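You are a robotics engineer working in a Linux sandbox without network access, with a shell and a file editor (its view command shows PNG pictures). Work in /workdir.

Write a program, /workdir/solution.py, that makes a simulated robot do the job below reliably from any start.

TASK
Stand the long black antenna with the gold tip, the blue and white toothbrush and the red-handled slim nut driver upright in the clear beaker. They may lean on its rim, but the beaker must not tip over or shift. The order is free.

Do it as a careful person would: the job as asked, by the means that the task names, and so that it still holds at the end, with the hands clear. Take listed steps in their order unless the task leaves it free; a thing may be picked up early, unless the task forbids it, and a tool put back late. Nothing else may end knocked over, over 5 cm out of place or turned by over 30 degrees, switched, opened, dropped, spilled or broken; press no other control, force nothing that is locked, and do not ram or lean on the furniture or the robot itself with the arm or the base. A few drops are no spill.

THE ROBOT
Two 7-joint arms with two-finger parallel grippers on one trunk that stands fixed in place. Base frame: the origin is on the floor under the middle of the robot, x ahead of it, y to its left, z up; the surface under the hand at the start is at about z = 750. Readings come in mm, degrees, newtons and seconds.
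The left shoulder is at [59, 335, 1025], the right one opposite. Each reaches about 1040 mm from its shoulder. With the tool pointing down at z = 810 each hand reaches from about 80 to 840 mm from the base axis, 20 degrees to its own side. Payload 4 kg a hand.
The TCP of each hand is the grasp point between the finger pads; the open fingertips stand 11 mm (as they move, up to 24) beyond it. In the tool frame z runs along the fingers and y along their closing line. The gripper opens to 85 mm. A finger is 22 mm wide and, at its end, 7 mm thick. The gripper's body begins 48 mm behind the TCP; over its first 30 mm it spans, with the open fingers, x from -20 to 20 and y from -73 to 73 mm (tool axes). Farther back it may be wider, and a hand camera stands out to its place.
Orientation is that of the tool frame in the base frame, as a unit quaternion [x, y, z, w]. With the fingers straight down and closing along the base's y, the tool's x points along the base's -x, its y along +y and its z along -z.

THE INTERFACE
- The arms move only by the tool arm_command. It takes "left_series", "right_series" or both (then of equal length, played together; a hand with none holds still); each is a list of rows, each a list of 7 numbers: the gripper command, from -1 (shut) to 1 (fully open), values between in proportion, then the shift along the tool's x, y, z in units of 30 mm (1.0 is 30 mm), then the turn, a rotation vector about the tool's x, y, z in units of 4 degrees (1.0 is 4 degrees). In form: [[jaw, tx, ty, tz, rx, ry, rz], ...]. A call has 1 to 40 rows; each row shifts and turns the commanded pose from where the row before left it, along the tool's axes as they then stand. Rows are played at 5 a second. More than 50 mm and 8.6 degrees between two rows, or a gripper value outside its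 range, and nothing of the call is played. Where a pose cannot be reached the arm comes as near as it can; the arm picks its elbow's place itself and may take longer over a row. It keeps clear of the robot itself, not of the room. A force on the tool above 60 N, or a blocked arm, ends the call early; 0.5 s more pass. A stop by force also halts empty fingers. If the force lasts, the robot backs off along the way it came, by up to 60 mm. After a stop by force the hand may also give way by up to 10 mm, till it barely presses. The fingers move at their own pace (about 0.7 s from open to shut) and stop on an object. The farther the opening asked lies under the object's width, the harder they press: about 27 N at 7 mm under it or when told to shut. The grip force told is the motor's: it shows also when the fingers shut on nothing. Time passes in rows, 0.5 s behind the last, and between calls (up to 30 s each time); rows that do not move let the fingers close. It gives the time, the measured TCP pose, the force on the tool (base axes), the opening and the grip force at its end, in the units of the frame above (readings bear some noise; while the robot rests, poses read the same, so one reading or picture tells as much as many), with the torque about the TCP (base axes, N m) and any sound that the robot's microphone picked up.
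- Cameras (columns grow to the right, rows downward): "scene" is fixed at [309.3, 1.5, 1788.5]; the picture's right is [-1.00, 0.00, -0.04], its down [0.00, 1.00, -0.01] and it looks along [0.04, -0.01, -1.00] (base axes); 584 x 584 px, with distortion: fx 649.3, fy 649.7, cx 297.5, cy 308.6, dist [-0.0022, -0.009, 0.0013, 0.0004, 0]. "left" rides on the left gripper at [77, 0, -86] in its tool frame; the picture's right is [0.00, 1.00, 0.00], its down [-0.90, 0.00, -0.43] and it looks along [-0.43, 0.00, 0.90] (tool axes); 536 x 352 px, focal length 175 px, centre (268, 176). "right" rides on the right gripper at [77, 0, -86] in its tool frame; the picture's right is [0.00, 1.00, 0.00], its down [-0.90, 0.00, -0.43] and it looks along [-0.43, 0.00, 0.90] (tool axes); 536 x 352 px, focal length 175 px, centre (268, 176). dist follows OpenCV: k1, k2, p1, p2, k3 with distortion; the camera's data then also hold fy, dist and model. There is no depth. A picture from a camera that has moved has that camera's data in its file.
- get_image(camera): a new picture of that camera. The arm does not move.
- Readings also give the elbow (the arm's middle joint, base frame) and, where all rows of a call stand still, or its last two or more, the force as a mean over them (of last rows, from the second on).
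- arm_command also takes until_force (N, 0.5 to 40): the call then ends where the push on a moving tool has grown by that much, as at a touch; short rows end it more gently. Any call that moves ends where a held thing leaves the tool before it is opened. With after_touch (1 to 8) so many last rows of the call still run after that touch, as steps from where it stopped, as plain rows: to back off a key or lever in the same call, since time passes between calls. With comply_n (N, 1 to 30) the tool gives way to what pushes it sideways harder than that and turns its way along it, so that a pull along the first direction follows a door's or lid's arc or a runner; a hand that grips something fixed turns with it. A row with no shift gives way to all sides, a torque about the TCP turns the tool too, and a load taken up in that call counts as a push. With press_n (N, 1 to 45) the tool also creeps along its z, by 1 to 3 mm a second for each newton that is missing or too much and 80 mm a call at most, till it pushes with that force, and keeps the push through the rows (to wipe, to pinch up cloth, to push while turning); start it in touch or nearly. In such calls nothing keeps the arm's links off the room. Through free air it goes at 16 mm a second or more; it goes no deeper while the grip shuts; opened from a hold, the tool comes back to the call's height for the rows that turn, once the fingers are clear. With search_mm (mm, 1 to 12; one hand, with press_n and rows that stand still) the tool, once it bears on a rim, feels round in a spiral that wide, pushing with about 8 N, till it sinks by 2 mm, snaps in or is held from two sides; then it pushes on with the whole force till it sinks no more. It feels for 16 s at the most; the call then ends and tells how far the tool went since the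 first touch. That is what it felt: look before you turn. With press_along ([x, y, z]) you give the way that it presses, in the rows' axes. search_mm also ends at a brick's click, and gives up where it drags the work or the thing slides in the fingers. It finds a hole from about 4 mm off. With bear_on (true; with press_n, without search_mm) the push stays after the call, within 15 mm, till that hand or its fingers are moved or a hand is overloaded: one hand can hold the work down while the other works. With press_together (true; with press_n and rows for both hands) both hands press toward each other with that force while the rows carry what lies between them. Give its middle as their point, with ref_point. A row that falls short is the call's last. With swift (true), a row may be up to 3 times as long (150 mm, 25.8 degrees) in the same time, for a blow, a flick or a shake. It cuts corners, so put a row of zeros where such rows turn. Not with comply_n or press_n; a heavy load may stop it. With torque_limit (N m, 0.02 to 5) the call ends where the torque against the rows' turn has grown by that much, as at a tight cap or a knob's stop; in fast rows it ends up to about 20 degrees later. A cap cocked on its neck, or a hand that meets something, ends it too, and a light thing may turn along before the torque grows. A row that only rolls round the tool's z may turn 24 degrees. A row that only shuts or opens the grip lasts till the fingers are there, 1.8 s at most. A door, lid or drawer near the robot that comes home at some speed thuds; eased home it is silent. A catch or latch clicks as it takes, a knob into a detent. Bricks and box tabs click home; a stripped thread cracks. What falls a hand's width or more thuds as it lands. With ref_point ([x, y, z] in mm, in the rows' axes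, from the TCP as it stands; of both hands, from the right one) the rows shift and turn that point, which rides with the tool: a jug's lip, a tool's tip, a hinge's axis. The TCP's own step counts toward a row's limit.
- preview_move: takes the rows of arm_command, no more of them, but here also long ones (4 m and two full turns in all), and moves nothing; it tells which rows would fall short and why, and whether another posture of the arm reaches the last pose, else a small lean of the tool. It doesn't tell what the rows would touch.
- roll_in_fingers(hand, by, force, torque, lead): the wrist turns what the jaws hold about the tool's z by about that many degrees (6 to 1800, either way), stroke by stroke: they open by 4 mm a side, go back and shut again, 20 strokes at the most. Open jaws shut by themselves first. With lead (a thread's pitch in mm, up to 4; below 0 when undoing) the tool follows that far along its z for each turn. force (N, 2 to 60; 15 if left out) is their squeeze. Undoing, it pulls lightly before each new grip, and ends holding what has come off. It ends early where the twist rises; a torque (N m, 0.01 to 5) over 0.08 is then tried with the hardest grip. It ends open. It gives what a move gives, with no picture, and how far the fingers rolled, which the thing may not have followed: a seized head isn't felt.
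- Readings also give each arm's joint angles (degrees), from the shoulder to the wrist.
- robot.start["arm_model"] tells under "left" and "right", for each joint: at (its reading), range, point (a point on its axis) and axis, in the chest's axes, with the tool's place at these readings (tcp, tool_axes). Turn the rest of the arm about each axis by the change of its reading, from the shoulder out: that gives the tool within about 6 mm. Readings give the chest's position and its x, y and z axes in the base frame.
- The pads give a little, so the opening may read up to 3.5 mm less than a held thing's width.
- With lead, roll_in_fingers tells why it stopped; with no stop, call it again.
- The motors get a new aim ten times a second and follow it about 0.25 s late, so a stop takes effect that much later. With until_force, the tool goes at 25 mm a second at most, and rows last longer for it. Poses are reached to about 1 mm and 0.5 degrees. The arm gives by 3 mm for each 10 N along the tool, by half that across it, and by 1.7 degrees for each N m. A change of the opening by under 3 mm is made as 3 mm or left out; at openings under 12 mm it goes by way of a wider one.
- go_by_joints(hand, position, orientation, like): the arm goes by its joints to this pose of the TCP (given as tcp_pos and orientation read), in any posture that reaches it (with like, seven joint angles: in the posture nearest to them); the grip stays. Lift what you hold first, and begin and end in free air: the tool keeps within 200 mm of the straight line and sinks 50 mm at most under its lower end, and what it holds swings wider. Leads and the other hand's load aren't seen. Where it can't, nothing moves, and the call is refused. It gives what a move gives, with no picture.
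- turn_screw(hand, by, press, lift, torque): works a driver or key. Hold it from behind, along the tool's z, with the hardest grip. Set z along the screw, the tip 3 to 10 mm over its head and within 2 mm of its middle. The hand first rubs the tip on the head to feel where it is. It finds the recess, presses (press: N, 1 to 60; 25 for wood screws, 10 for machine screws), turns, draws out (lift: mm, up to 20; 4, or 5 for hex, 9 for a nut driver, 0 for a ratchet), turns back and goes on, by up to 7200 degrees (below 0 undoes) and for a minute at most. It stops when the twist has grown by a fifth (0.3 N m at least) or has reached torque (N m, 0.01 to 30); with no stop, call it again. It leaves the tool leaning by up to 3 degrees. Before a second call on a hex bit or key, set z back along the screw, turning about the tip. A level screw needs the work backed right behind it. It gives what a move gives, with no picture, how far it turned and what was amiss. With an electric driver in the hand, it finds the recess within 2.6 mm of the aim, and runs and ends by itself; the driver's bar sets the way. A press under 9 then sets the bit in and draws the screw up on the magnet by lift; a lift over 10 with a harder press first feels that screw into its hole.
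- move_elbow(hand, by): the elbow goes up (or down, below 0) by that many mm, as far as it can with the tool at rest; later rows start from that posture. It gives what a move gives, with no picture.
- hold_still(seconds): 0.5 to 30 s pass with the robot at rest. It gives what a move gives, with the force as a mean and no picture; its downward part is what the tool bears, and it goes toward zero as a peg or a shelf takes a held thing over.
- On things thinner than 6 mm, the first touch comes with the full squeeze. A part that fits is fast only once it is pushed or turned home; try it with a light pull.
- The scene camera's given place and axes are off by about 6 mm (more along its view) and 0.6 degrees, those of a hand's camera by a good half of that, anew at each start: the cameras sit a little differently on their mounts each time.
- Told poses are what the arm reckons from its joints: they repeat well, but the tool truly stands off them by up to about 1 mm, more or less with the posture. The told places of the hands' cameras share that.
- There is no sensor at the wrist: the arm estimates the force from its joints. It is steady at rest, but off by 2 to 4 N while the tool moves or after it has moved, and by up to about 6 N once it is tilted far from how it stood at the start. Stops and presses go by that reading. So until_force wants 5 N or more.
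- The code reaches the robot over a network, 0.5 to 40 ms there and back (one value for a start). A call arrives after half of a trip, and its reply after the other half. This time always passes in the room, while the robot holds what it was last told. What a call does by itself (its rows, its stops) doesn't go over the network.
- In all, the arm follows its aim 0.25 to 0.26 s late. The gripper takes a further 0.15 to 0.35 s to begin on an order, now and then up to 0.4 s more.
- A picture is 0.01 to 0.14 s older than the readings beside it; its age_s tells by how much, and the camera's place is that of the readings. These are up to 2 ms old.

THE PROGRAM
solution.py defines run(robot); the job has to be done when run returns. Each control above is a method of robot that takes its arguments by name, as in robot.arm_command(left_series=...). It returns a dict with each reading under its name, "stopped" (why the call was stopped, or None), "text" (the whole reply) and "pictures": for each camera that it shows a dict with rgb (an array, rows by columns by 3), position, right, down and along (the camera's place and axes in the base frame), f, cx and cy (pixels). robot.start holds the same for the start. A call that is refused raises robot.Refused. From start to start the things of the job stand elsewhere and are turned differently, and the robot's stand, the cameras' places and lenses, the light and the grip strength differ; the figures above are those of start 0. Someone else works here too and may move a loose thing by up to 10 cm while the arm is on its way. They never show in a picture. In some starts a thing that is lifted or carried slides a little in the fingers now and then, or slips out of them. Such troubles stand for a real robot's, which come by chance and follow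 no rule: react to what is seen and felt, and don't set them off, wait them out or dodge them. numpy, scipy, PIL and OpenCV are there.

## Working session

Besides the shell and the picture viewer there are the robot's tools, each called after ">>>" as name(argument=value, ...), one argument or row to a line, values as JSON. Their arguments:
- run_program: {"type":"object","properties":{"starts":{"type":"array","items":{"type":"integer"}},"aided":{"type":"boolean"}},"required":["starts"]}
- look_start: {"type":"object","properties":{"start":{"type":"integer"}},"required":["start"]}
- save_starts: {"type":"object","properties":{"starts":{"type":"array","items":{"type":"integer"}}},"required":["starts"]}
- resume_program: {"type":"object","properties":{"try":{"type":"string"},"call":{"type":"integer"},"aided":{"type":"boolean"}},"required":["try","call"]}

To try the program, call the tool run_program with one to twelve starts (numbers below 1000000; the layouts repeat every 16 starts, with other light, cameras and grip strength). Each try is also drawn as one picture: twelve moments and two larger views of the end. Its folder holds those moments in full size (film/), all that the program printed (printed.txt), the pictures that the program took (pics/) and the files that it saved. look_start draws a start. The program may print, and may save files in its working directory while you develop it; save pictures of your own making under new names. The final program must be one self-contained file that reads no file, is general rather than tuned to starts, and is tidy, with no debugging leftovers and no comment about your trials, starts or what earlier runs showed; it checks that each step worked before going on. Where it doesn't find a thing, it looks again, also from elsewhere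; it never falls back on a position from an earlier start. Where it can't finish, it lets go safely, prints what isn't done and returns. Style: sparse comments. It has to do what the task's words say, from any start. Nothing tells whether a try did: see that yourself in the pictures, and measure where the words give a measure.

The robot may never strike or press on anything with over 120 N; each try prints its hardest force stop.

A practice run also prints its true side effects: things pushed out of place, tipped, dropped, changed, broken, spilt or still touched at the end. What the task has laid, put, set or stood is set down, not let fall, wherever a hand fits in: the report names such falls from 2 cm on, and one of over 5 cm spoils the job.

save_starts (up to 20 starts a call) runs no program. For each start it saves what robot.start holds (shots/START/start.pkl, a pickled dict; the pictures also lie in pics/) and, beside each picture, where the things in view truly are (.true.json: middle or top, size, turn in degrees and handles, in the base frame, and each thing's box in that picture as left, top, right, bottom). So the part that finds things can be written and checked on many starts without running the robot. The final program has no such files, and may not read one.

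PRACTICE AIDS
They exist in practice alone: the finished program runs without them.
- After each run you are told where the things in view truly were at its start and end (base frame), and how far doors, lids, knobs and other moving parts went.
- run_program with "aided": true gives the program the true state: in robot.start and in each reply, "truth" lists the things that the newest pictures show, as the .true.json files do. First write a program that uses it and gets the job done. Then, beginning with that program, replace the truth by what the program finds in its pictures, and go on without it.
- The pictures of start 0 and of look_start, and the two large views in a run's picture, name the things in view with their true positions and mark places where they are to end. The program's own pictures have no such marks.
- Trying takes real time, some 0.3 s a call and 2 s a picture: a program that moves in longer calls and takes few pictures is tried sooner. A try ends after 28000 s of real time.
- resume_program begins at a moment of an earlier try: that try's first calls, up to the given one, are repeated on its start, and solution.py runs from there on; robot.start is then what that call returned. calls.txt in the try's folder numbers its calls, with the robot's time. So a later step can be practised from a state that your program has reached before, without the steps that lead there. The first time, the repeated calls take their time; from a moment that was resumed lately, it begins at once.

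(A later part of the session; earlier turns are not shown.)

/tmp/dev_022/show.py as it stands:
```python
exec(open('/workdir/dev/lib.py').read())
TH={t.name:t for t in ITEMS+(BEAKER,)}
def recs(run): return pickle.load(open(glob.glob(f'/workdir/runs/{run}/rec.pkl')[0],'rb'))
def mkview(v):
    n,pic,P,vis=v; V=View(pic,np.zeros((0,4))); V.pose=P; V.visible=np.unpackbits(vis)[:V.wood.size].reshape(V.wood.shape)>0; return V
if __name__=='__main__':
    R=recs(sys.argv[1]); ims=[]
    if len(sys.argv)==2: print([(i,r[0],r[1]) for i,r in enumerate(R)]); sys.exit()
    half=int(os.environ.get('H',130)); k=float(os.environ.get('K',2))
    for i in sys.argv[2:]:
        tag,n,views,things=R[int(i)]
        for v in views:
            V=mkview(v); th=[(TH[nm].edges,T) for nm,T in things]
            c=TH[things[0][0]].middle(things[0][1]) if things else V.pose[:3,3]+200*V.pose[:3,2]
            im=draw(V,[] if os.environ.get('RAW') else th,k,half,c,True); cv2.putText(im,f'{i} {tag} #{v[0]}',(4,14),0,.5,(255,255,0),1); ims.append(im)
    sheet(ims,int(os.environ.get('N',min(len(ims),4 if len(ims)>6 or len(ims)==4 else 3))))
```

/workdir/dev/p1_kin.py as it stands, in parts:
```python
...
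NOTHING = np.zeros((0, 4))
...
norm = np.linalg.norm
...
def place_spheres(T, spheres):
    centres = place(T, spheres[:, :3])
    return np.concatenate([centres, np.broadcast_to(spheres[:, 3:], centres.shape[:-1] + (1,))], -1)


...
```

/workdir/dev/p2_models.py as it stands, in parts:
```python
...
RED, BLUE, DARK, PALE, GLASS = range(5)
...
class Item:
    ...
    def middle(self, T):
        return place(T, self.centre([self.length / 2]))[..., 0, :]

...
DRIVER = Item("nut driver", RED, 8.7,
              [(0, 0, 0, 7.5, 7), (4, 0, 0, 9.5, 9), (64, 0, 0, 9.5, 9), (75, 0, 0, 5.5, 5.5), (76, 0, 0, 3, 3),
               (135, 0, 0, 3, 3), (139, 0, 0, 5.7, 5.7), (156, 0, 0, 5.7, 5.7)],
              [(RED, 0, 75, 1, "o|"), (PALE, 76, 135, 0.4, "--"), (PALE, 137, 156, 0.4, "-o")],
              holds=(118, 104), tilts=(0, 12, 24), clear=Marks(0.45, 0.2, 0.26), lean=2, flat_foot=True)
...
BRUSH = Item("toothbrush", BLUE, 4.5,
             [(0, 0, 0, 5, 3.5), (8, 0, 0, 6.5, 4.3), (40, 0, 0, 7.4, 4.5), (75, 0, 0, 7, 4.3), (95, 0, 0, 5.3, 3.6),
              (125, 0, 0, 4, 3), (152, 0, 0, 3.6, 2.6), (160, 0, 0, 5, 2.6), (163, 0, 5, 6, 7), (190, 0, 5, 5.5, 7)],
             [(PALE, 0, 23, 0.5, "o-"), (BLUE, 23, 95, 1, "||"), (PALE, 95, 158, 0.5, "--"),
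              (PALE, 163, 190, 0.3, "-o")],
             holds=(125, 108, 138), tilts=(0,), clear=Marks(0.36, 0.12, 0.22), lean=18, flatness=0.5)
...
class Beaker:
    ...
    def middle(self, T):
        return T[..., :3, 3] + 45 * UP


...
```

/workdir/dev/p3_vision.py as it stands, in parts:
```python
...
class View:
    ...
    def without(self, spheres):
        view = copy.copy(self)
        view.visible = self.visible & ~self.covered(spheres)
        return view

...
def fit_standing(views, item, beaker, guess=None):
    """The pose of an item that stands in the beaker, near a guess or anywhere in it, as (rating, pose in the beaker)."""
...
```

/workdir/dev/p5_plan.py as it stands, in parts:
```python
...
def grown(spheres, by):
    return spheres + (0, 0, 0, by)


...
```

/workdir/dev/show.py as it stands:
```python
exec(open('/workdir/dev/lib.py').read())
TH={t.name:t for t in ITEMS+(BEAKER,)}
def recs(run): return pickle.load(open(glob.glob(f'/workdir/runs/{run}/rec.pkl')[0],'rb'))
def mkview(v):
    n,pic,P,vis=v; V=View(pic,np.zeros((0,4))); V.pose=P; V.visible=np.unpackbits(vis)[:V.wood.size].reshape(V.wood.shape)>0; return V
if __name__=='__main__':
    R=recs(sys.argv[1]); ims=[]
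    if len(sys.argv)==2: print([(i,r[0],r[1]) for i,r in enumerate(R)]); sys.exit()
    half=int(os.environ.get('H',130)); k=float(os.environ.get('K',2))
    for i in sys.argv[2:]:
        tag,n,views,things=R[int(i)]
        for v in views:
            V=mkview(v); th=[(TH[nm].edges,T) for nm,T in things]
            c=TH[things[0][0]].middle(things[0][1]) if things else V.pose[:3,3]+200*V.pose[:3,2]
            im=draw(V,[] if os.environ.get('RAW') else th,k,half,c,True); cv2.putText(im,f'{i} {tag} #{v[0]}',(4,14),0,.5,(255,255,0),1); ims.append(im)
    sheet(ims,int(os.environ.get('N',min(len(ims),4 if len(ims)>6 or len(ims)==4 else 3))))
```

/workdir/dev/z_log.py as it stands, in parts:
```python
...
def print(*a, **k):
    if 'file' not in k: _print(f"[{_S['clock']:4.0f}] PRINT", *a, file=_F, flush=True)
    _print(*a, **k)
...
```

```bash
cd /workdir && cat dev/p5_plan.py
```

```text
# ---------------------------------------------------------------- planning

LIFT = 95.0
SPREAD = 24.0
RELEASE = 14.0
RETREAT = 75.0
HOVER = 3.0
CAMERA = np.array([77.0, 0, -86])
# The toothbrush's foot slides on the glass, so the other two stand close together behind it.
FORMATION = {DRIVER: rad(130), ANTENNA: rad(-145), BRUSH: 0.0}


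def beaker_spheres(beaker):
    ring = heading(rad(np.arange(0, 360, 18)))
    walls = [(*(r * d + z * UP), size) for r, z, size in ((30, 66, 5.5), (23, 50, 12), (19, 16, 13)) for d in ring]
    return place_spheres(beaker, np.array(walls + [(0, 0, 36, 32)]))


def grown(spheres, by):
    return spheres + (0, 0, 0, by)


def short_of(gap, wanted, scale):
    return (np.maximum(0, wanted - gap) / scale) ** 2


def standing_pose(item, foot, lean, way, roll):
    """In the beaker's frame: foot on the floor, leaning toward the heading `way`; at roll 0 the bend points that way."""
    u = heading(way)
    axis = u * np.sin(lean)[..., None] + UP * np.cos(lean)[..., None]
    R = frame(axis, u)[..., [2, 0, 1]] @ turn(EX, roll)
    s = item.spheres[0, 0]
    height = FLOOR_Z + s * (np.cos(lean) + np.sin(lean))
    return pose(R, np.concatenate([foot, height[..., None]], -1) - axis * s)


def wall_gap(item, T):
    s = np.arange(4, 104, 3.0)
    centre, (wide, tall) = place(T, item.centre(s)), item.radii(s).T
    k = dot(unit(centre * (1, 1, 0)), T[..., None, :3, 1]) ** 2
    gap = np.interp(centre[..., 2], (FLOOR_Z, RIM_Z), (FLOOR_RADIUS, RIM_INNER)) - norm(centre[..., :2], axis=-1)
    above = centre[..., 2] - RIM_Z
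    gap = np.where(above > 0, np.hypot(np.maximum(gap, 0), above), gap)
    return (gap - np.sqrt(wide ** 2 * k + tall ** 2 * (1 - k))).min(-1)


def lean_to_rim(item, foot, way, roll, gap):
    lean = np.full(np.shape(way), rad(24))
    for step in rad(24) / 2 ** np.arange(1, 8):
        lean = lean + np.where(wall_gap(item, standing_pose(item, foot, lean, way, roll)) > gap, step, -step)
    return lean


def item_track(item, foot, way, roll, entry):
    """The item's poses in the beaker's frame: above the rim, on the way down, and leaning just short of the rim."""
    lean = np.full(len(way), item.lean) if item.flat_foot else lean_to_rim(item, foot, way, roll, 1.8)
    inside = standing_pose(item, foot, lean * entry, way, roll)
    down = [shifted(inside, inside[..., :3, 0] * d) for d in (88, 66, 46, 26, 6)]
    return np.stack(down + [shifted(standing_pose(item, foot, lean, way, roll), HOVER * UP)], 1), lean


def track_cost(item, track, lean, inside):
    wall = wall_gap(item, track[:, 1:5]).min(1)
    beside = gaps(place_spheres(track, item.spheres), inside).min(1)
    cost = short_of(wall, 5.5, 2.5) + short_of(beside, 4, 3) + ((lean - item.lean) / rad(4.5)) ** 2
    return np.where((wall > 2.5) & (beside > -3), cost, np.inf)


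def free_slots(item, inside, ways):
    """For each heading, the best foot place and entry slant among the things that are in the beaker already."""
    way, out, aside, entry = combos(ways, np.arange(-12, 19, 2.0), [-16, -8, 0, 8, 16], [0.15, 0.5, 0.85])
    keep = np.hypot(out, aside) < FLOOR_RADIUS - item.radii(5).min() - 2.5
    way, out, aside, entry = way[keep], out[keep], aside[keep], entry[keep]
    foot = (heading(way) * out[:, None] + heading(way + np.pi / 2) * aside[:, None])[:, :2]
    track, lean = item_track(item, foot, way, np.full(len(way), 0 if item.curved else np.pi / 2), entry)
    own = (aside / 9) ** 2 + item.flat_foot * ((out - 14) / 2) ** 2
    cost = track_cost(item, track, lean, inside) + own
    best = np.argmin(cost.reshape(len(ways), -1), 1) + np.arange(len(ways)) * (len(way) // len(ways))
    best = best[np.isfinite(cost[best])]
    return foot[best], way[best], entry[best], own[best]


def grasp_pose(item, T, s, tilt, side):
    """Fingertips astride the item, on the table unless it is propped up; the tool tilted toward the item's foot."""
    toward = unit(-(T[:3, :3] @ item.tangent(s)) * (1, 1, 0))
    R = frame(toward * np.sin(tilt) - UP * np.cos(tilt), side * toward)
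    tip, centre = fingertip(8.0), place(T, item.centre([s]))[0]
    p = centre - R @ (0, 0, tip - item.rest)
    ground = max(TABLE, centre[2] - item.rest - 4) if item.propped(T) else TABLE
    return pose(R, (p[0], p[1], ground + tip * np.cos(tilt) + 11 * abs(np.sin(tilt))))


def camera_poses(target, elevations, distances):
    """Tool poses that show the target clear of the fingers, with each one's elevation and distance."""
    azimuth, elevation, distance, roll = combos(rad(np.arange(0, 360, 15)), rad(elevations), distances,
                                                rad(np.arange(0, 360, 30)))
    view = -heading(azimuth) * np.cos(elevation)[:, None] - UP * np.sin(elevation)[:, None]
    R = frame(view, heading(azimuth)) @ turn(UP, roll)
    sight = unit((-0.12, 0, 1))
    R = R @ frame(sight, EX).T
    return pose(R, target - apply(R, CAMERA + distance[:, None] * sight)), elevation, distance


Plan = namedtuple("Plan", "cost hand settings joints track")


class World:
    """What is known of the table, and the plans that follow from it."""

    def __init__(self, body):
        self.body = body
        self.beaker, self.lying, self.standing, self.tried = None, {}, {}, []
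        self.bearings, self.lost, self.unsure, self.dropped = {}, set(), False, {}
        self.cells = table_grid(10, 0, (220, 1100, -950, 950))
        self.bare = np.zeros(self.cells.shape[:2], bool)
        self.parked = {hand: self.side_posture(hand) for hand in HANDS}

    def note_bare(self, view):
        wood, seen = view.on_plane(view.wood, self.cells)
        self.bare |= seen & (wood > 0.5)

    def bareness(self, points, cells=1):
        """The share of bare table in a square of so many cells under each point."""
        share = cv2.blur(self.bare.astype(np.float32), (cells, cells), borderType=cv2.BORDER_CONSTANT)
        index = np.round((points[..., :2] - self.cells[0, 0, :2]) / 10).astype(int)
        i, j = np.moveaxis(np.clip(index, 0, np.array(share.shape) - 1), -1, 0)
        return share[i, j] * ((i == index[..., 0]) & (j == index[..., 1]))

    def drop_risk(self, load):
        """A load is carried low, over bare table within reach, and not over the beaker: the cost of tool poses."""
        def risk(tools):
            points = place(tools, load[[0, len(load) // 2, -1], :3])
            middle, beside = points[..., 1, :], norm(points[..., :2] - self.beaker[:2, 3], axis=-1).min(-1)
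            taken = 2 - (self.bareness(points, 13) + self.bareness(points, 29)).mean(-1)
            return (short_of(beside, 190, 55) + 4 * taken + short_of(TABLE - middle[..., 2], -170, 100)
                    + short_of(-norm(middle[..., :2], axis=-1), -580, 100))
        return risk if len(load) else None

    def clutter(self):
        """Spheres over every part of the table that has not been seen bare, apart from the job's own things."""
        taken = cv2.morphologyEx((~self.bare).astype(np.uint8), cv2.MORPH_OPEN, np.ones((2, 2), np.uint8))
        cells = self.cells[1::3, 1::3][cv2.dilate(taken, np.ones((2, 2), np.uint8))[1::3, 1::3] > 0]
        own = np.vstack([self.obstacles(), self.flat_things()]) * (1, 1, 0, 1) + (0, 0, TABLE, 0)
        cells = np.column_stack([cells + 42 * UP, np.full(len(cells), 28.0)])
        return cells[gaps(cells[:, None] - (0, 0, 42, 28), own) > 18]

    def upright_things(self, but=None):
        return np.vstack([NOTHING] + [place_spheres(self.beaker @ T, item.spheres)
                                      for item, T in self.standing.items() if item is not but])

    def flat_things(self, but=None):
        return np.vstack([NOTHING] + [place_spheres(T, item.spheres)
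                                      for item, T in self.lying.items() if item is not but])

    def obstacles(self):
        return NOTHING if self.beaker is None else np.vstack([beaker_spheres(self.beaker), self.upright_things()])

    def swung(self):
        """Where the beaker's contents would be after rolling some way along its rim."""
        return np.vstack([NOTHING] + [place_spheres(self.beaker @ pose(turn(UP, angle), 0 * UP) @ T, item.spheres[::2])
                                      for item, T in self.standing.items() for angle in rad([-45, -22, 22, 45])])

    def halo(self):
        """All the room that the beaker's contents could take up."""
        filled = self.beaker is not None and (self.standing or self.lost or self.unsure)
        return place_spheres(self.beaker, np.array([(0, 0, 138, 105.0)])) if filled else NOTHING

    def side_posture(self, hand):
        """A posture with the hand raised at the arm's own side."""
        arm = self.body.arms[hand]
        poses = pose(frame(-UP, heading(rad(np.arange(0, 360, 30)))), (290, arm.side * 610, TABLE + 300))
        options = arm.postures(poses).reshape(-1, 7)
        return options[np.argmin(arm.strain(options) + 0.1 * np.abs(options[:, [4, 6]]).sum(1))]

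    def beside_parked(self, hand):
        return self.body.other(hand, self.parked[OTHER[hand]])

    def clutter_cost(self, hand, shape, clutter):
        def cost(_, q):
            spheres = np.concatenate(self.body.arms[hand].spheres(q, shape[8:]), -2)
            return np.minimum(short_of(gaps(spheres, clutter), 12, 15), 6)
        return cost

    def grasps(self, item, holds=None, tilts=None):
        """Ways to take the lying item, best first."""
        T, found = self.lying[item], []
        solid, flat, clutter = self.obstacles(), self.flat_things(item), self.clutter()
        for settings in zip(*combos(holds or item.holds, rad(tilts or item.tilts), [1, -1])):
            G, shape = grasp_pose(item, T, *settings), gripper_spheres(item.width(settings[0]) + SPREAD)
            path = shifted(G, np.linspace(LIFT, 0, 6)[:, None] * UP)
            gap = min(gaps(place_spheres(path, shape), solid).min(), gaps(place_spheres(G, shape), flat) + 2)
            if gap < 2:
                continue
            cost = short_of(gap, 14, 6) + abs(settings[0] - item.best_hold) / 40 + abs(settings[1]) / rad(20)
            soles = place(G, shape[:4, :3] + (0, 0, 5))
            cost += 2 * (1 - self.bareness(soles).mean())
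            for view in self.dropped.get(item, ()):
                swept = np.linspace(soles, (soles + soles.mean(0)) / 2 + 8 * UP, 4)
                cost += 6 * (1 - view.on_plane(view.wood, swept)[0].mean())
            for hand in HANDS:
                choice = self.body.choose(hand, path[None, [0, 3, 5]], np.array([cost]), NOTHING, shape,
                                          self.beside_parked(hand), self.clutter_cost(hand, shape, clutter),
                                          self.parked[hand])
                if choice:
                    repeats = self.tried.count((item, hand, settings))
                    found.append(Plan(choice[0] + 0.7 * repeats, hand, settings, choice[2][0], None))
        return sorted(found, key=lambda plan: plan.cost)

    def slots(self, item, turns=rad(np.arange(0, 360, 15))):
        bearing = self.bearings.get(item, 0.0)
        inside = place_spheres(inverse(self.beaker), self.upright_things())
        foot, way, entry, cost = free_slots(item, inside, bearing + turns)
        return foot, way, entry, cost + (item in self.bearings) * np.minimum((wrap(way - bearing) / rad(20)) ** 2, 4)

    def arrange(self):
        """Settles which way each item is to lean, by playing the rest of the job through for each choice."""
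        grasps = {item: list({(plan.hand, plan.settings[2]): plan for plan in self.grasps(item)[::-1]}.values())
                  for item in ITEMS if item in self.lying}
        least = np.inf
        for way, side in zip(*combos(rad(np.arange(0, 360, 20)), (1, -1))):
            trial = copy.copy(self)
            trial.lying, trial.standing = dict(self.lying), dict(self.standing)
            trial.bearings = {item: way + side * offset for item, offset in FORMATION.items()}
            leans = {item: item.middle(T) for item, T in self.standing.items()}
            total = sum((wrap(np.arctan2(y, x) - trial.bearings[item]) / rad(20)) ** 2 for item, (x, y, _) in leans.items())
            for item in grasps:
                plan = total < least and trial.plan(item, trial.slots(item, np.zeros(1)), grasps[item])
                total += plan.cost if plan else 25
                if plan:
                    trial.standing[item] = inverse(self.beaker) @ shifted(plan.track[-1], -HOVER * UP)
                    del trial.lying[item]
            if total < least:
                least, self.bearings = total, trial.bearings

    def insertion(self, item, hand, hold, slots, since, other, near=None):
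        """The best way into the beaker for an item that sits in the hand at `hold`: (cost, item track, joints)."""
        k, roll = combos(np.arange(len(slots[0])), rad(np.arange(0, 360, 15)))
        if not len(k):
            return None
        foot, way, entry, cost = (a[k] for a in slots)
        track, lean = item_track(item, foot, way, roll, entry)
        upright = self.upright_things()
        cost = cost + track_cost(item, track, lean, place_spheres(inverse(self.beaker), upright))
        cost += 1.2 * (1 - np.cos(roll)) if item.curved else item.flatness * np.cos(roll) ** 2
        track = self.beaker @ track
        for other_item, T in self.lying.items():
            if other_item is not item:
                shape = place_spheres(grasp_pose(other_item, T, other_item.best_hold, 0, 1), gripper_spheres(35))
                cost += 0.5 * np.minimum(short_of(gaps(place_spheres(track[:, -1], item.spheres), shape), 35, 15), 6)
        tools = track @ inverse(hold)
        width = item.width(item.best_hold)
        shut, open_ = gripper_spheres(width), gripper_spheres(width + RELEASE)
        away = tools[:, -1:] @ pose(np.eye(3), -UP * np.linspace(0, RETREAT, 4)[:, None])
        solid = self.obstacles()
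        gap = np.minimum(gaps(place_spheres(tools, shut), solid).min(1), gaps(place_spheres(away, open_), solid).min(1))
        low = lowest(place_spheres(away, open_)).min(1) - TABLE
        cost += short_of(gap, 20, 7) + short_of(low, 50, 25)
        cost += np.minimum(short_of(gaps(place_spheres(tools[:, ::2], shut), self.swung()).min(1), 15, 18), 2)
        wait = shifted(tools[:, 0], -90 * unit(tools[:, 0, :3, 2] * (1, 1, 0)) + 15 * UP)
        keep = np.isfinite(cost) & (gap > 5) & (low > 18)
        if near is not None:
            keep &= norm(rotvec(tr(near[:3, :3]) @ tools[:, 0, :3, :3]), axis=-1) < rad(30)
            wait = np.broadcast_to(near, wait.shape)
        paths = np.stack([wait, tools[:, 0], tools[:, 4], away[:, -1], tools[:, 5]], 1)[keep]
        shape = np.vstack([shut, place_spheres(hold, item.spheres[::2])])
        choice = self.body.choose(hand, paths, cost[keep], solid, shape, other,
                                  self.clutter_cost(hand, shut, self.clutter()), since, near is not None)
        return choice and (choice[0], track[keep][choice[1]], choice[2])

    def plan(self, item, slots, grasps):
        """The best of the grasps for which there is also a way into the beaker."""
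        T, best = self.lying[item], None
        for grasp in sorted(grasps, key=lambda plan: plan.cost):
            if best and grasp.cost + 0.5 > best.cost:
                break
            hold = inverse(grasp_pose(item, T, *grasp.settings)) @ T
            way = self.insertion(item, grasp.hand, hold, slots, grasp.joints, self.beside_parked(grasp.hand))
            if way and (not best or grasp.cost + way[0] < best.cost):
                best = grasp._replace(cost=grasp.cost + way[0], track=way[1])
        return best

    def any_grasp(self, item):
        """For an item that cannot go into the beaker from where it lies: the best grasp anywhere along it."""
        found = self.grasps(item, range(14, int(item.length) - 12, 12), (0, 20, -20, 40, -40))
        return found[0] if found else None

    def way_clear(self, item, T, G):
        """The shift along the table after which the grasped item can be lifted clear of the beaker."""
        own = place_spheres(T, item.spheres)
        both = np.vstack([own, place_spheres(G, gripper_spheres(8))])
        way, distance = combos(rad(np.arange(0, 360, 30)), (0, 20, 45, 80))
        aside, t = heading(way) * distance[:, None], np.linspace(0, 1, 7)[:, None]
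        slide, rise = (pose(np.eye(3), by) for by in (aside[:, None] * t, aside[:, None] + t * LIFT * UP))
        sliding, rising = (gaps(place_spheres(P, both), self.obstacles()) for P in (slide, rise))
        cost = short_of(sliding.min(1), min(sliding[0, 0], 10), 1) + short_of(rising.min(1), 15, 5) + distance / 40
        cost += (distance > 0) * 6 * (1 - self.bareness(place(slide, own[:, :3])).mean((1, 2)))
        return aside[np.argmin(cost)]

    def laying(self, item, hand, hold):
        """Where to lay a held item down, on open table: the tool's pose there and the joints above it, or None."""
        axis = hold[:3, :3] @ unit(item.centre(item.length) - item.centre(0))
        pitch = np.clip(np.arctan(axis[2] / (axis[0] or 1e-6)), -rad(45), rad(45))
        x, y, yaw = combos(np.arange(300, 620, 45), np.arange(-330, 400, 45), rad(np.arange(0, 360, 30)))
        R = frame(-UP, heading(yaw)) @ turn(EY, pitch)
        load = place_spheres(hold, item.spheres)
        shape = np.vstack([gripper_spheres(8 + SPREAD), load[::2]])
        tools = pose(R, np.column_stack([x, y, TABLE - lowest(place_spheres(pose(R, 0 * UP), shape))]))
        laid, here = place_spheres(tools, load), self.body.tool(hand)[:2, 3]
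        spot = laid[..., :2].mean(1)
        cost = 12 * (1 - self.bareness(laid[..., :3], 11).mean(1)) + norm(spot - here, axis=1) / 250
        cost += short_of(gaps(laid, self.obstacles()), 120, 40) + norm(spot - (430, 0), axis=1) / 150
        cost += short_of(gaps(laid, self.flat_things(item)), 55, 15)
        best = np.argsort(cost)[:400]
        paths = shifted(tools[best, None], np.array([[LIFT + 15], [0]]) * UP)
        way = self.body.choose(hand, paths, cost[best], self.obstacles(), shape, self.beside_parked(hand))
        return way and (tools[best[way[1]]], way[2][0])

    def lookout(self, hand, target, elevations, distances, other, extra=None):
        """Joints that point the hand's camera at the target, or None."""
        poses, elevation, distance = camera_poses(target, elevations, distances)
        cost = np.abs(np.degrees(elevation) - elevations[0]) / 25 + np.abs(distance - distances[0]) / 60
        cost = cost + extra(poses) if extra else cost
        shape, solid = gripper_spheres(85), np.vstack([grown(self.obstacles(), 25), grown(self.halo(), 10)])
        spheres = place_spheres(poses, shape)
        keep = (gaps(spheres, other) > 40) & (gaps(spheres, solid) > 5)
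        keep &= lowest(spheres) > Body.CRUISE + 5
        choice = self.body.choose(hand, poses[keep, None], cost[keep], solid, shape, grown(other, 10))
        return choice and choice[2][0]

    def sight_cost(self, tools, points, hidden):
        """For tool poses: how much of the points their camera would miss, or see against anything but bare table."""
        eyes = place(tools, CAMERA[None])
        rays = unit(points - eyes)
        x, y, z = np.moveaxis(rays @ tools[:, :3, :3], -1, 0)
        missed = (x > 0.28 * z) | (x < -0.65 * z) | (np.abs(y) > 1.1 * z) | in_line(rays, hidden[:, :3] - eyes, hidden[:, 3])
        behind = eyes + rays * (TABLE - eyes[..., 2:]) / np.minimum(rays[..., 2:], -0.01)
        return 7 * missed.mean(1) + 2.5 * (1 - self.bareness(behind).mean(1))
```

```bash
cd /workdir && ls runs/025_start321 && ls /tmp/*.py | tr '\n' ' ' && ls dev && ls -d runs/0[12]* | tr '\n' ' '; cat /tmp/d1.py | head -30
```

```text
calls.txt
film
film.png
log.txt
pics
printed.txt
rec.pkl
solution.py
/tmp/c1.py /tmp/c2.py /tmp/d1.py /tmp/e1.py /tmp/e2.py /tmp/e3.py /tmp/e4.py /tmp/e5.py /tmp/h1.py /tmp/s1.py /tmp/s2.py /tmp/s3.py /tmp/s4.py /tmp/s5.py /tmp/s6.py /tmp/sl.py /tmp/sv.py /tmp/t.py /tmp/t2.py /tmp/t3.py /tmp/t4.py /tmp/t5.py /tmp/t6.py /tmp/t7.py /tmp/t8.py /tmp/v1.py /tmp/v2.py brief.sh
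ed.py
exp2.py
exp3.py
exp4.py
exp5.py
exp6.py
exp7.py
explore1.py
geo.py
lib.py
mounts.pkl
old_job_v1.txt
p1_kin.py
p2_models.py
p3_vision.py
p4_motion.py
p5_plan.py
p6_job.py
show.py
z_log.py
runs/010_start1 runs/010_start2 runs/011_start13 runs/011_start2 runs/011_start6 runs/012_start0 runs/012_start3 runs/012_start4 runs/013_start11 runs/013_start12 runs/013_start3 runs/013_start4 runs/013_start7 runs/014_start13 runs/014_start2 runs/015_start101 runs/015_start102 runs/015_start104 runs/015_start105 runs/015_start106 runs/015_start110 runs/015_start111 runs/015_start112 runs/016_start105 runs/016_start113 runs/016_start114 runs/016_start115 runs/016_start116 runs/016_start119 runs/016_start123 runs/016_start124 runs/016_start125 runs/017_start203 runs/017_start204 runs/017_start205 runs/017_start206 runs/017_start207 runs/017_start208 runs/017_start209 runs/017_start210 runs/017_start211 runs/017_start212 runs/017_start213 runs/017_start214 runs/018_start209 runs/019_start206 runs/019_start209 runs/019_start300 runs/019_start301 runs/019_start302 runs/019_start303 runs/020_start209 runs/021_start209 runs/022_start304 runs/022_start305 runs/022_start306 runs/022_start307 runs/022_start308 runs/022_start309 runs/022_start310 runs/022_start311 runs/022_start312 runs/022_start313 runs/022_start314 runs/022_start315 runs/023_start307 runs/024_start306 runs/025_start316 runs/025_start317 runs/025_start318 runs/025_start319 runs/025_start320 runs/025_start321 runs/025_start322 runs/025_start323 runs/025_start324 runs/025_start325 runs/025_start326 runs/025_start327 import re,glob,numpy as np
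for nm in ('antenna','nut driver','toothbrush'):
    out=[];n=0
    for f in sorted(glob.glob('/workdir/runs/01[3-79]_*/log.txt')+glob.glob('/workdir/runs/02[2-9]_*/log.txt')):
        P=[(np.array([float(x) for x in m[1].split()]),float(m[2]),int(m[3]),np.array([float(x) for x in m[4].split()])) for m in re.finditer(rf'IN {nm} foot\[(.*?)\] lean([\d.]+)@(-?\d+) mid\[(.*?)\]',open(f).read())]
        if len(P)>1:
            n+=1; d=[np.linalg.norm(a[3]-b[3]) for a,b in zip(P,P[1:])]; k=int(np.argmax(d))
            if d[k]>7: out.append(f"{f[15:17]}/{f[23:-8]} {P[k][1]}@{P[k][2]}->{P[k+1][1]}@{P[k+1][2]} d{d[k]:.0f}")
    print(nm,n,len(out),' | '.join(out))
```

```bash
cd /workdir && cat > /tmp/m1.py <<'E'
__name__='x'
exec(open('/workdir/dev/show.py').read())
TR={316:[(355,-206,839),(389,-232,831)],317:[(387,-1,840),(362,1.5,831)],318:[(252,-234,834),(278,-257,831)],319:[(290,-16,839),(303,-60,831)],320:[(317,-33,829),(341,-59,831)],321:[(446,-15,843),(401,-30,831)],322:[(401,-74,842),(435,-106,831)],323:[(478,-437,842),(523,-445,831)],324:[(631,-135,839),(600,-102,831)],325:[(313,-222,845),(333,-258,831)],326:[(556,-110,842),(593,-140,831)],327:[(340,-112,840),(336,-158,831)]}
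def variant(v,mix):
    w=copy.copy(v); w.maps=v.maps.copy(); mix=np.array(mix,np.float32)[:,None,None]
    w.maps[:GLASS]=(1-mix)*v.maps[:GLASS]+mix*v.foreign; return w
which=sys.argv[1]
item=DRIVER if which=='d' else BRUSH
for s,(b,d) in TR.items():
    R=[r for r in recs(f'025_start{s}') if r[0]=='survey' and item.name in dict(r[3])]
    if s==317 and which=='d': R=R[:4]
    for tag,n,views,things in (R if which=='d' else R[-1:]):
        th=dict(things); V=[mkview(v) for v in views]; B=th['beaker']
        others=np.vstack([NOTHING]+[place_spheres(T,TH[nm].spheres) for nm,T in things if nm not in(item.name,'beaker')])
        out=[]
        for m in (0.6,0.3,0.0):
            U=[variant(v,[m,m,.6,.6]).without(grown(others,1)) for v in V]
            q,T=fit_standing(U,item,B)
            out.append(f"q{q:.2f} e{norm(item.middle(B@T)-(d if which=='d' else b)):4.1f} l{np.degrees(np.arccos(T[2,0])):2.0f}")
        print(s,n,len(things)-1,' | '.join(out),flush=True)
E
export OMP_NUM_THREADS=1; (python /tmp/m1.py d > /tmp/m1d.txt &  python /tmp/m1.py b > /tmp/m1b.txt; wait); cat /tmp/m1d.txt; echo; cat /tmp/m1b.txt
```

```text
316 93 1 q0.24 e 1.0 l 1 | q0.28 e 0.6 l 2 | q0.32 e 0.6 l 2
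316 155 2 q0.25 e 0.9 l 3 | q0.28 e 0.7 l 3 | q0.31 e 0.5 l 3
316 216 3 q0.26 e 1.0 l 3 | q0.27 e 0.7 l 2 | q0.30 e 0.4 l 0
317 211 1 q0.19 e 2.6 l 6 | q0.19 e 2.3 l 6 | q0.19 e 2.1 l 6
317 256 1 q0.13 e 3.8 l19 | q0.14 e 4.8 l20 | q0.16 e 5.0 l20
317 297 1 q0.11 e15.2 l37 | q0.12 e 3.3 l 8 | q0.14 e 3.8 l13
317 333 1 q0.12 e11.5 l23 | q0.13 e 2.9 l 7 | q0.15 e 2.3 l 9
318 123 1 q0.22 e 3.9 l 2 | q0.26 e 2.4 l 4 | q0.31 e 2.1 l 4
318 178 2 q0.24 e 2.2 l 4 | q0.27 e 2.1 l 4 | q0.30 e 1.9 l 5
318 226 2 q0.23 e 2.1 l 3 | q0.25 e 2.1 l 3 | q0.27 e 1.6 l 3
318 324 3 q0.20 e 3.2 l 7 | q0.22 e 3.4 l 5 | q0.24 e 3.3 l 3
319 99 1 q0.29 e 0.7 l 0 | q0.30 e 0.9 l 0 | q0.31 e 1.3 l 0
319 166 2 q0.18 e 0.9 l 2 | q0.20 e 1.3 l 3 | q0.24 e 1.9 l 3
319 217 3 q0.19 e 0.4 l 2 | q0.21 e 0.3 l 2 | q0.23 e 0.3 l 4
320 559 3 q0.12 e 4.8 l 3 | q0.13 e 3.0 l 4 | q0.15 e 2.9 l 4
321 262 1 q0.25 e 1.6 l 1 | q0.26 e 1.7 l 1 | q0.28 e 1.9 l 1
321 320 2 q0.21 e 0.5 l 0 | q0.21 e 0.6 l 0 | q0.22 e 0.5 l 3
321 396 3 q0.15 e 1.5 l 0 | q0.17 e 1.9 l 3 | q0.15 e 2.0 l 1
322 81 1 q0.25 e 0.8 l 0 | q0.26 e 0.8 l 0 | q0.28 e 0.9 l 0
322 144 2 q0.21 e 0.8 l 1 | q0.24 e 1.2 l 2 | q0.28 e 1.2 l 2
322 204 3 q0.17 e 1.1 l 2 | q0.17 e 1.0 l 2 | q0.17 e 0.7 l 1
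323 97 1 q0.26 e 1.5 l 0 | q0.27 e 1.7 l 1 | q0.28 e 2.0 l 1
323 175 2 q0.22 e 0.8 l 1 | q0.23 e 0.9 l 1 | q0.25 e 0.8 l 1
323 233 3 q0.23 e 0.9 l 1 | q0.24 e 0.9 l 1 | q0.26 e 0.9 l 1
324 99 1 q0.25 e 1.2 l 4 | q0.28 e 1.0 l 4 | q0.29 e 2.1 l 1
324 161 2 q0.23 e 1.6 l 0 | q0.23 e 1.8 l 1 | q0.24 e 1.9 l 1
324 228 3 q0.17 e 2.8 l 1 | q0.17 e 2.6 l 1 | q0.18 e 2.6 l 1
325 80 1 q0.27 e 1.4 l 3 | q0.32 e 1.3 l 2 | q0.37 e 1.3 l 2
325 135 2 q0.26 e 1.8 l 2 | q0.30 e 1.8 l 2 | q0.34 e 1.7 l 2
325 188 3 q0.22 e 0.5 l 1 | q0.24 e 0.5 l 0 | q0.25 e 1.0 l 1
326 89 1 q0.25 e 0.5 l 1 | q0.25 e 1.6 l 2 | q0.28 e 1.8 l 3
326 157 2 q0.23 e 1.2 l 2 | q0.24 e 1.0 l 2 | q0.26 e 1.0 l 2
326 215 3 q0.18 e 1.3 l 1 | q0.19 e 1.7 l 1 | q0.20 e 1.7 l 1
327 153 1 q0.27 e 0.8 l 2 | q0.30 e 0.8 l 2 | q0.34 e 0.9 l 2
327 205 2 q0.32 e 1.3 l 0 | q0.34 e 1.3 l 0 | q0.37 e 1.3 l 1
327 256 3 q0.15 e 1.8 l 2 | q0.15 e 2.2 l 2 | q0.15 e 2.6 l 2

316 216 3 q0.20 e 4.3 l23 | q0.18 e 8.0 l20 | q0.18 e 6.6 l21
317 523 3 q0.19 e10.8 l 6 | q0.19 e10.7 l 5 | q0.19 e11.0 l 6
318 324 3 q0.25 e 4.0 l34 | q0.28 e 3.8 l33 | q0.30 e 4.7 l28
319 217 3 q0.29 e 4.9 l22 | q0.33 e 4.8 l24 | q0.38 e 5.3 l23
320 559 3 q0.29 e 6.3 l35 | q0.28 e 6.7 l35 | q0.29 e 6.6 l34
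321 396 3 q0.35 e 2.4 l19 | q0.30 e 2.5 l19 | q0.28 e 2.4 l20
322 204 3 q0.24 e 5.2 l19 | q0.21 e 5.3 l20 | q0.17 e23.2 l16
323 233 3 q0.29 e 4.5 l19 | q0.30 e 4.6 l19 | q0.30 e 4.9 l20
324 228 3 q0.24 e 5.1 l23 | q0.26 e 5.7 l23 | q0.29 e 6.2 l23
325 188 3 q0.26 e 3.1 l15 | q0.24 e 3.4 l15 | q0.23 e 4.9 l17
326 215 3 q0.27 e 4.3 l19 | q0.24 e 6.8 l22 | q0.25 e 6.9 l22
327 256 3 q0.39 e 5.2 l22 | q0.33 e 5.9 l22 | q0.31 e 6.5 l22
```

```bash
cd /workdir && cat > /tmp/m2.py <<'E'
import glob,cv2,numpy as np,collections
rows=[]
for d in sorted(glob.glob('/workdir/runs/02[25]_*')+glob.glob('/workdir/runs/017_*')):
    for cam in ('left','right','scene'):
        out=[]
        for f in sorted(glob.glob(d+f'/pics/*_{cam}.png')):
            rgb=cv2.GaussianBlur(cv2.imread(f)[...,::-1].astype(np.float32),(0,0),.5); r,g,b=np.moveaxis(rgb,-1,0)
            s=(r>1.15*g)&(r<1.8*g)&(g>1.45*b)&(r>90); w=(r>0.85*g)&(r<1.8*g)&(g>1.3*b)&(r>1.5*b)&(r>90)
            ms=np.median(rgb[s],0) if s.sum()>500 else np.array([215,150,65.]); mw=np.median(rgb[w],0) if w.sum()>500 else ms
            out.append((*mw,np.abs(ms/mw-1).max(),s.sum()/max(w.sum(),1)))
        out=np.array(out)
        print(d[-12:],cam[0],len(out),'r/g %.2f-%.2f g/b %.2f-%.2f r %.0f-%.0f diff %.2f share %.2f'%((out[:,0]/out[:,1]).min(),(out[:,0]/out[:,1]).max(),(out[:,1]/out[:,2]).min(),(out[:,1]/out[:,2]).max(),out[:,0].min(),out[:,0].max(),out[:,3].max(),out[:,4].min()))
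E
python /tmp/m2.py > /tmp/m2.txt; awk '$12>0.03 || $14<0.8' /tmp/m2.txt | head -40; wc -l /tmp/m2.txt; sort -k5 /tmp/m2.txt | head -5;  sort -k7 /tmp/m2.txt | head -4; sort -k9 /tmp/m2.txt | head -3
```

```text
017_start203 l 16 r/g 1.38-1.40 g/b 2.11-2.29 r 186-226 diff 0.00 share 0.98
017_start203 r 16 r/g 1.36-1.39 g/b 2.09-2.28 r 203-245 diff 0.00 share 0.98
017_start203 s 1 r/g 1.42-1.42 g/b 2.19-2.19 r 231-231 diff 0.00 share 0.99
017_start204 l 16 r/g 1.37-1.41 g/b 2.18-2.41 r 187-209 diff 0.01 share 0.96
017_start204 r 16 r/g 1.37-1.41 g/b 2.08-2.41 r 190-223 diff 0.01 share 0.95
017_start204 s 1 r/g 1.36-1.36 g/b 2.11-2.11 r 212-212 diff 0.00 share 0.98
017_start205 l 18 r/g 1.42-1.44 g/b 2.28-2.51 r 219-247 diff 0.01 share 0.92
017_start205 r 14 r/g 1.44-1.50 g/b 2.27-2.63 r 201-234 diff 0.01 share 0.94
017_start205 s 1 r/g 1.43-1.43 g/b 2.23-2.23 r 223-223 diff 0.00 share 0.99
017_start206 l 25 r/g 1.34-1.55 g/b 2.24-2.63 r 226-255 diff 0.05 share 0.67
017_start206 r 16 r/g 1.42-1.46 g/b 2.20-2.52 r 201-241 diff 0.01 share 0.93
017_start206 s 2 r/g 1.47-1.48 g/b 2.14-2.20 r 233-241 diff 0.01 share 0.97
017_start207 l 22 r/g 1.38-1.43 g/b 1.96-2.36 r 202-245 diff 0.02 share 0.95
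017_start207 r 18 r/g 1.50-1.60 g/b 2.11-2.57 r 203-253 diff 0.02 share 0.91
017_start207 s 2 r/g 1.38-1.41 g/b 2.05-2.12 r 253-254 diff 0.00 share 0.98
017_start208 l 20 r/g 1.31-1.40 g/b 2.17-2.42 r 217-254 diff 0.01 share 0.96
017_start208 r 16 r/g 1.32-1.45 g/b 2.08-2.45 r 228-254 diff 0.01 share 0.84
017_start208 s 1 r/g 1.35-1.35 g/b 2.13-2.13 r 235-235 diff 0.00 share 0.98
017_start209 l 62 r/g 1.41-1.45 g/b 2.25-2.53 r 208-251 diff 0.01 share 0.91
017_start209 r 46 r/g 1.44-1.54 g/b 2.23-2.70 r 196-254 diff 0.08 share 0.76
017_start209 s 8 r/g 1.40-1.40 g/b 2.23-2.27 r 219-224 diff 0.00 share 0.96
017_start210 l 17 r/g 1.42-1.44 g/b 2.35-2.55 r 220-250 diff 0.01 share 0.90
017_start210 r 15 r/g 1.44-1.47 g/b 2.30-2.61 r 216-245 diff 0.01 share 0.96
017_start210 s 1 r/g 1.43-1.43 g/b 2.30-2.30 r 221-221 diff 0.00 share 0.98
017_start211 l 25 r/g 1.38-1.42 g/b 2.07-2.34 r 210-252 diff 0.02 share 0.92
017_start211 r 31 r/g 1.30-1.39 g/b 1.93-2.22 r 207-254 diff 0.04 share 0.89
017_start211 s 4 r/g 1.36-1.36 g/b 2.10-2.12 r 200-201 diff 0.00 share 0.99
017_start212 l 16 r/g 1.39-1.42 g/b 2.31-2.51 r 206-243 diff 0.00 share 0.96
017_start212 r 16 r/g 1.43-1.45 g/b 2.32-2.48 r 221-253 diff 0.01 share 0.95
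017_start212 s 1 r/g 1.40-1.40 g/b 2.32-2.32 r 231-231 diff 0.00 share 0.99
017_start213 l 40 r/g 1.43-1.47 g/b 2.35-2.58 r 216-254 diff 0.01 share 0.97
017_start213 r 22 r/g 1.36-1.42 g/b 2.28-2.60 r 198-254 diff 0.02 share 0.93
017_start213 s 4 r/g 1.39-1.40 g/b 2.17-2.19 r 220-225 diff 0.00 share 0.98
017_start214 l 47 r/g 1.21-1.39 g/b 2.03-2.28 r 239-255 diff 0.12 share 0.76
017_start214 r 35 r/g 1.28-1.33 g/b 1.93-2.17 r 202-245 diff 0.02 share 0.90
017_start214 s 6 r/g 1.36-1.37 g/b 2.08-2.10 r 236-237 diff 0.00 share 0.99
022_start304 l 19 r/g 1.37-1.43 g/b 2.02-2.25 r 211-252 diff 0.03 share 0.95
022_start304 r 17 r/g 1.30-1.38 g/b 1.95-2.30 r 213-243 diff 0.03 share 0.86
022_start304 s 1 r/g 1.36-1.36 g/b 2.11-2.11 r 254-254 diff 0.01 share 0.96
022_start305 l 16 r/g 1.23-1.31 g/b 1.86-2.13 r 222-254 diff 0.06 share 0.75
108 /tmp/m2.txt
025_start317 r 37 r/g 0.95-1.00 g/b 1.67-1.94 r 179-226 diff 0.51 share 0.00
025_start327 l 23 r/g 1.11-1.40 g/b 2.01-2.33 r 253-255 diff 0.17 share 0.27
022_start315 l 16 r/g 1.12-1.38 g/b 1.93-2.22 r 254-255 diff 0.24 share 0.43
025_start324 l 16 r/g 1.18-1.40 g/b 2.12-2.28 r 246-254 diff 0.06 share 0.65
025_start317 l 33 r/g 1.21-1.35 g/b 1.87-2.08 r 227-255 diff 0.07 share 0.61
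025_start317 r 37 r/g 0.95-1.00 g/b 1.67-1.94 r 179-226 diff 0.51 share 0.00
022_start305 l 16 r/g 1.23-1.31 g/b 1.86-2.13 r 222-254 diff 0.06 share 0.75
025_start317 l 33 r/g 1.21-1.35 g/b 1.87-2.08 r 227-255 diff 0.07 share 0.61
022_start305 r 16 r/g 1.24-1.32 g/b 1.87-2.17 r 226-255 diff 0.03 share 0.84
022_start314 l 32 r/g 1.39-1.42 g/b 2.19-2.50 r 172-206 diff 0.00 share 0.98
022_start306 r 63 r/g 1.32-1.36 g/b 2.02-2.33 r 176-224 diff 0.01 share 0.93
022_start314 r 29 r/g 1.40-1.43 g/b 2.05-2.33 r 179-212 diff 0.00 share 0.97
```

```bash
cd /workdir && ls shots | tr '\n' ' '; cat dev/p4_motion.py
```

```text
0 1 10 101 11 118 12 13 135 14 15 152 16 169 186 2 203 220 237 254 271 3 33 4 5 50 6 67 7 8 84 9 

# ---------------------------------------------------------------- moving

class Trouble(Exception):
    pass


class Barred(Trouble):
    pass


class Slip(Trouble):
    pass


class Missing(Trouble):
    pass


class Body:
    """The two arms: readings, straight moves and free moves round obstacles."""

    CRUISE = TABLE + 80
    WEIGHT = np.array([1.5, 1.5, 1.2, 1.2, 0.8, 0.8, 0.5])
    MAST = np.array([(-50, 0, z, 60) for z in range(800, 1700, 60)], float)

    def __init__(self, robot):
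        self.robot, self.reading = robot, robot.start
        self.arms = {h: Arm(robot.start, h) for h in HANDS}
        self.opening = {h: 85.0 for h in HANDS}
        self.load = {h: NOTHING for h in HANDS}
        self.rng = np.random.default_rng(1)

    def tool(self, hand):
        R = Rotation.from_quat(self.reading[hand + "_orientation"]).as_matrix()
        return pose(R, self.reading[hand + "_tcp_pos"])

    def joints(self, hand):
        return rad(self.reading[hand + "_joint angles"])

    def width(self, hand):
        return self.reading[hand + "_grip_width"]

    def hand_spheres(self, hand):
        return np.vstack([gripper_spheres(np.clip(self.width(hand), 0, 85)), self.load[hand]])

    def spheres(self, hand, q=None):
        return np.vstack(self.arms[hand].spheres(self.joints(hand) if q is None else q, self.hand_spheres(hand)))

    def play(self, hand, poses, openings=None, **options):
        rows, last = [], self.tool(hand)
        if openings is None:
            openings = [self.opening[hand]] * len(poses)
        for T, opening in zip(poses, openings):
            step = inverse(last) @ T
            rows.append([float(v) for v in (opening / 42.5 - 1, *step[:3, 3] / 30,
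                                            *np.degrees(rotvec(step[:3, :3])) / 4)])
            last = T
        self.reading = self.robot.arm_command(**{hand + "_series": rows}, **options)
        self.opening[hand] = openings[-1]
        return self.reading["stopped"]

    def line(self, hand, goal, step=20.0, swing=5.0, about=(0, 0, 0), **options):
        """Straight move of the tool's point `about`, eased at both ends; tells why it stopped early, if it did."""
        pivot = pose(np.eye(3), about)
        A, B = self.tool(hand) @ pivot, goal @ pivot
        angle = np.degrees(norm(rotvec(A[:3, :3].T @ B[:3, :3])))
        n = int(np.clip(np.ceil(1.3 * max(norm(B[:3, 3] - A[:3, 3]) / step, angle / swing)), 1, 38))
        t = np.arange(1, n + 1) / n
        t = 0.5 * t + 0.5 * (3 - 2 * t) * t * t
        return self.play(hand, list(between(A, B, t) @ inverse(pivot)) + [goal], **options)

    def miss(self, hand, goal):
        error = inverse(self.tool(hand)) @ goal
        return norm(error[:3, 3]) + 100 * norm(rotvec(error[:3, :3]))

    def grip(self, hand, *openings):
        self.play(hand, [self.tool(hand)] * len(openings), openings)

    def room(self, hand, q, zones, other, hand_spheres, floor=CRUISE):
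        """Clearances beyond the safety margins, of postures q: from the room, the robot's parts and each zone."""
        arm = self.arms[hand]
        links, tool = arm.spheres(q, hand_spheres)
        both = np.concatenate([links, tool], -2)
        x, y, z, r = np.moveaxis(both, -1, 0)
        low = np.concatenate([np.full(links.shape[-2], max(floor, TABLE + 35)), np.full(len(hand_spheres), floor)])
        bounds = np.minimum.reduce([z - r - low - np.clip(-y - 600, 0, 150), x - r + 200, 1050 - x, 900 - np.abs(y)])
        column = np.array([(*arm.point[0, :2], z, 55) for z in range(780, 1060, 50)])
        own = norm(tool[..., None, :3] - links[..., None, :5, :3], axis=-1) - tool[..., None, 3] - 58
        robot = [gaps(both, np.vstack([other, self.MAST])) - 30, gaps(both[..., 10:, :], column) - 25,
                 own.min((-1, -2)) - 25]
        return np.stack([bounds.min(-1), *robot, *(gaps(both, zone) for zone in zones)], -1)

    def other(self, hand, q=None):
        name = OTHER[hand]
        column = [(*self.arms[name].point[0, :2], z, 55) for z in range(780, 1060, 50)]
        return np.vstack([self.spheres(name, q), column])

    def choose(self, hand, paths, cost, things, shape, other, extra=None, since=None, stay=False):
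        """The cheapest of the paths (n, m, 4, 4) as (cost, index, joints along it), or None.

        A path is entered from free air in any posture, or with `stay` in the posture `since`."""
        if not len(paths):
            return None
        arm = self.arms[hand]
        since = self.joints(hand) if since is None else since
        if stay:
            Q = np.broadcast_to(since, (len(paths), 7))
            Q = np.stack([Q, arm.refine(Q, paths[:, -1], 6)[0]], 1)[:, None]
        else:
            Q = np.stack([arm.postures(paths[:, k]) for k in (0, -1)], 2)
        total = arm.strain(Q).max(-1) + cost[:, None] + 0.12 * norm(Q[:, :, 0] - since, axis=-1)
        total += np.maximum(0, np.abs(Q[:, :, 1] - Q[:, :, 0]).max(-1) - 0.6) * 4
        order = np.argsort(total, axis=None)[:1200]
        order = order[np.isfinite(total.flat[order])]
        best = None
        for chunk in np.array_split(order, len(order) // 60 + 1):
            if not len(chunk) or (best and best[0] <= total.flat[chunk[0]]):
                break
            i, j = np.unravel_index(chunk, total.shape)
            q, track, score = Q[i, j, 0], [], total[i, j]
            for k in range(paths.shape[1]):
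                q, error = arm.refine(q, paths[i, k])
                airborne = k == 0 and not stay
                room = self.room(hand, q, [things] * airborne, other, shape, self.CRUISE * airborne).min(-1)
                score = np.where((error < 0.2) & (room > 2) & (arm.margin(q) > rad(4)), score, np.inf)
                track.append(q)
            if extra:
                score = score + extra(i, q)
            k = np.argmin(score)
            if np.isfinite(score[k]) and (not best or score[k] < best[0]):
                best = score[k], i[k], np.array(track)[:, k]
        return best

    def waypoints(self, hand, goal, spread, risk):
        """Random postures about the direct way to the goal; with a load, drawn toward the line between its ends."""
        arm, start = self.arms[hand], self.joints(hand)
        t = np.clip(self.rng.uniform(-0.15, 1.15, (500, 1)), 0, 1)
        nodes = start + t * (goal - start) + self.rng.normal(0, spread, (500, 7)) * self.rng.uniform(0.3, 1, (500, 1))
        if risk:
            a, b = arm.fk(start)[:3, 3], arm.fk(goal)[:3, 3]
            tips = a + t * (b - a) + self.rng.normal(20 * UP, np.array([500, 500, 150]) * spread, (500, 3))
            nodes = arm.refine(nodes, pose(arm.fk(nodes)[:, :3, :3], tips))[0]
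        return nodes[arm.margin(nodes) > rad(5)]

    def escapes(self, hand, q):
        arm = self.arms[hand]
        back, up = (v[1:, None] for v in combos([0, 50, 110], [0, 50, 110]))
        T = arm.fk(q)
        nodes = arm.refine(np.tile(q, (len(up), 1)), shifted(T, up * UP - back * T[:3, 2]))[0]
        return nodes[arm.margin(nodes) > rad(3)]

    def leg_costs(self, hand, nodes, risk):
        i, j = np.triu_indices(len(nodes), 1)
        tools = self.arms[hand].fk(np.linspace(nodes[i], nodes[j], 6 if risk else 2, axis=1))
        way = norm(np.diff(tools[..., :3, 3], axis=1), axis=-1).sum(1)
        cost = np.zeros((len(nodes), len(nodes)))
        cost[i, j] = norm((nodes[i] - nodes[j]) * self.WEIGHT, axis=1) + way / 300 + 0.1
        if risk:
            cost[i, j] *= 1 + risk(tools) @ (0.1, 0.2, 0.2, 0.2, 0.2, 0.1)
        return cost + cost.T

    def route(self, hand, goal, zones, risk=None, refused=()):
        """Joint waypoints to the goal: direct where the hand is empty and the way free, else by a random roadmap."""
        start, other, shape = self.joints(hand), self.other(hand), self.hand_spheres(hand)
        ends = np.minimum(self.room(hand, np.array([start, goal]), zones, other, shape), 12)

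        def free(a, b):
            q = np.linspace(a, b, int(norm((b - a) * self.WEIGHT) / 0.03) + 3)
            near = np.stack([norm((q - end) * self.WEIGHT, axis=1) for end in (start, goal)], 1)
            need = np.minimum(12, (ends - 1 + 60 * near[..., None]).min(1))
            return all(norm(q - bad, axis=1).min() > radius for bad, radius in refused) and all(
                (self.room(hand, q[k::4], zones, other, shape) >= need[k::4]).all() for k in (2, 0, 1, 3) if k < len(q))

        if not risk and free(start, goal):
            return [goal]
        for spread in (0.2, 0.45, 0.8, 0.3, 0.6):
            nodes = self.waypoints(hand, goal, spread, risk)
            nodes = nodes[self.room(hand, nodes, zones, other, shape).min(-1) > 20][:150]
            nodes = np.vstack([start, goal, self.escapes(hand, start), self.escapes(hand, goal), nodes])
            cost, checked = self.leg_costs(hand, nodes, risk), set()
            for _ in range(250):
                length, before = dijkstra(cost, indices=0, return_predecessors=True)
                if not np.isfinite(length[1]):
                    break
                path = [1]
                while path[0] != 0:
                    path.insert(0, before[path[0]])
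                for a, b in zip(path, path[1:]):
                    if (a, b) not in checked and not free(nodes[a], nodes[b]):
                        cost[a, b] = cost[b, a] = 0
                        cost[[a, b]] *= 1.01
                        break
                    checked.add((a, b))
                else:
                    return list(nodes[path[1:]])
        raise Barred(f"no free way for the {hand} arm")

    def follow(self, hand, route, check):
        """Goes along the waypoints in short legs; gives the middle and reach of a leg that was refused, if any."""
        for waypoint in route:
            start = self.joints(hand)
            legs = int(np.ceil(np.abs((waypoint - start) * [1.3, 1.3, 1.3, 1.3, 1, 1, 0.6]).max() / rad(40) + 1e-6))
            for q in np.linspace(start, waypoint, legs + 1)[1:]:
                T = self.arms[hand].fk(q)
                try:
                    self.reading = self.robot.go_by_joints(
                        hand=hand, position=T[:3, 3].tolist(), like=np.degrees(q).tolist(),
                        orientation=Rotation.from_matrix(T[:3, :3]).as_quat().tolist())
                except self.robot.Refused:
                    return (q + self.joints(hand)) / 2, 0.35 * norm(q - self.joints(hand))
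                check()
                if self.reading["stopped"] or self.miss(hand, T) > 15:
                    raise Trouble(f"the {hand} arm stopped on its way: {self.reading['stopped']}")
        return None

    def travel(self, hand, goal, zones, risk, check):
        refused = []
        while leg := self.follow(hand, self.route(hand, goal, zones, risk, refused), check):
            refused.append(leg)
            if len(refused) > 3:
                raise Trouble(f"the {hand} arm refuses the way")
```

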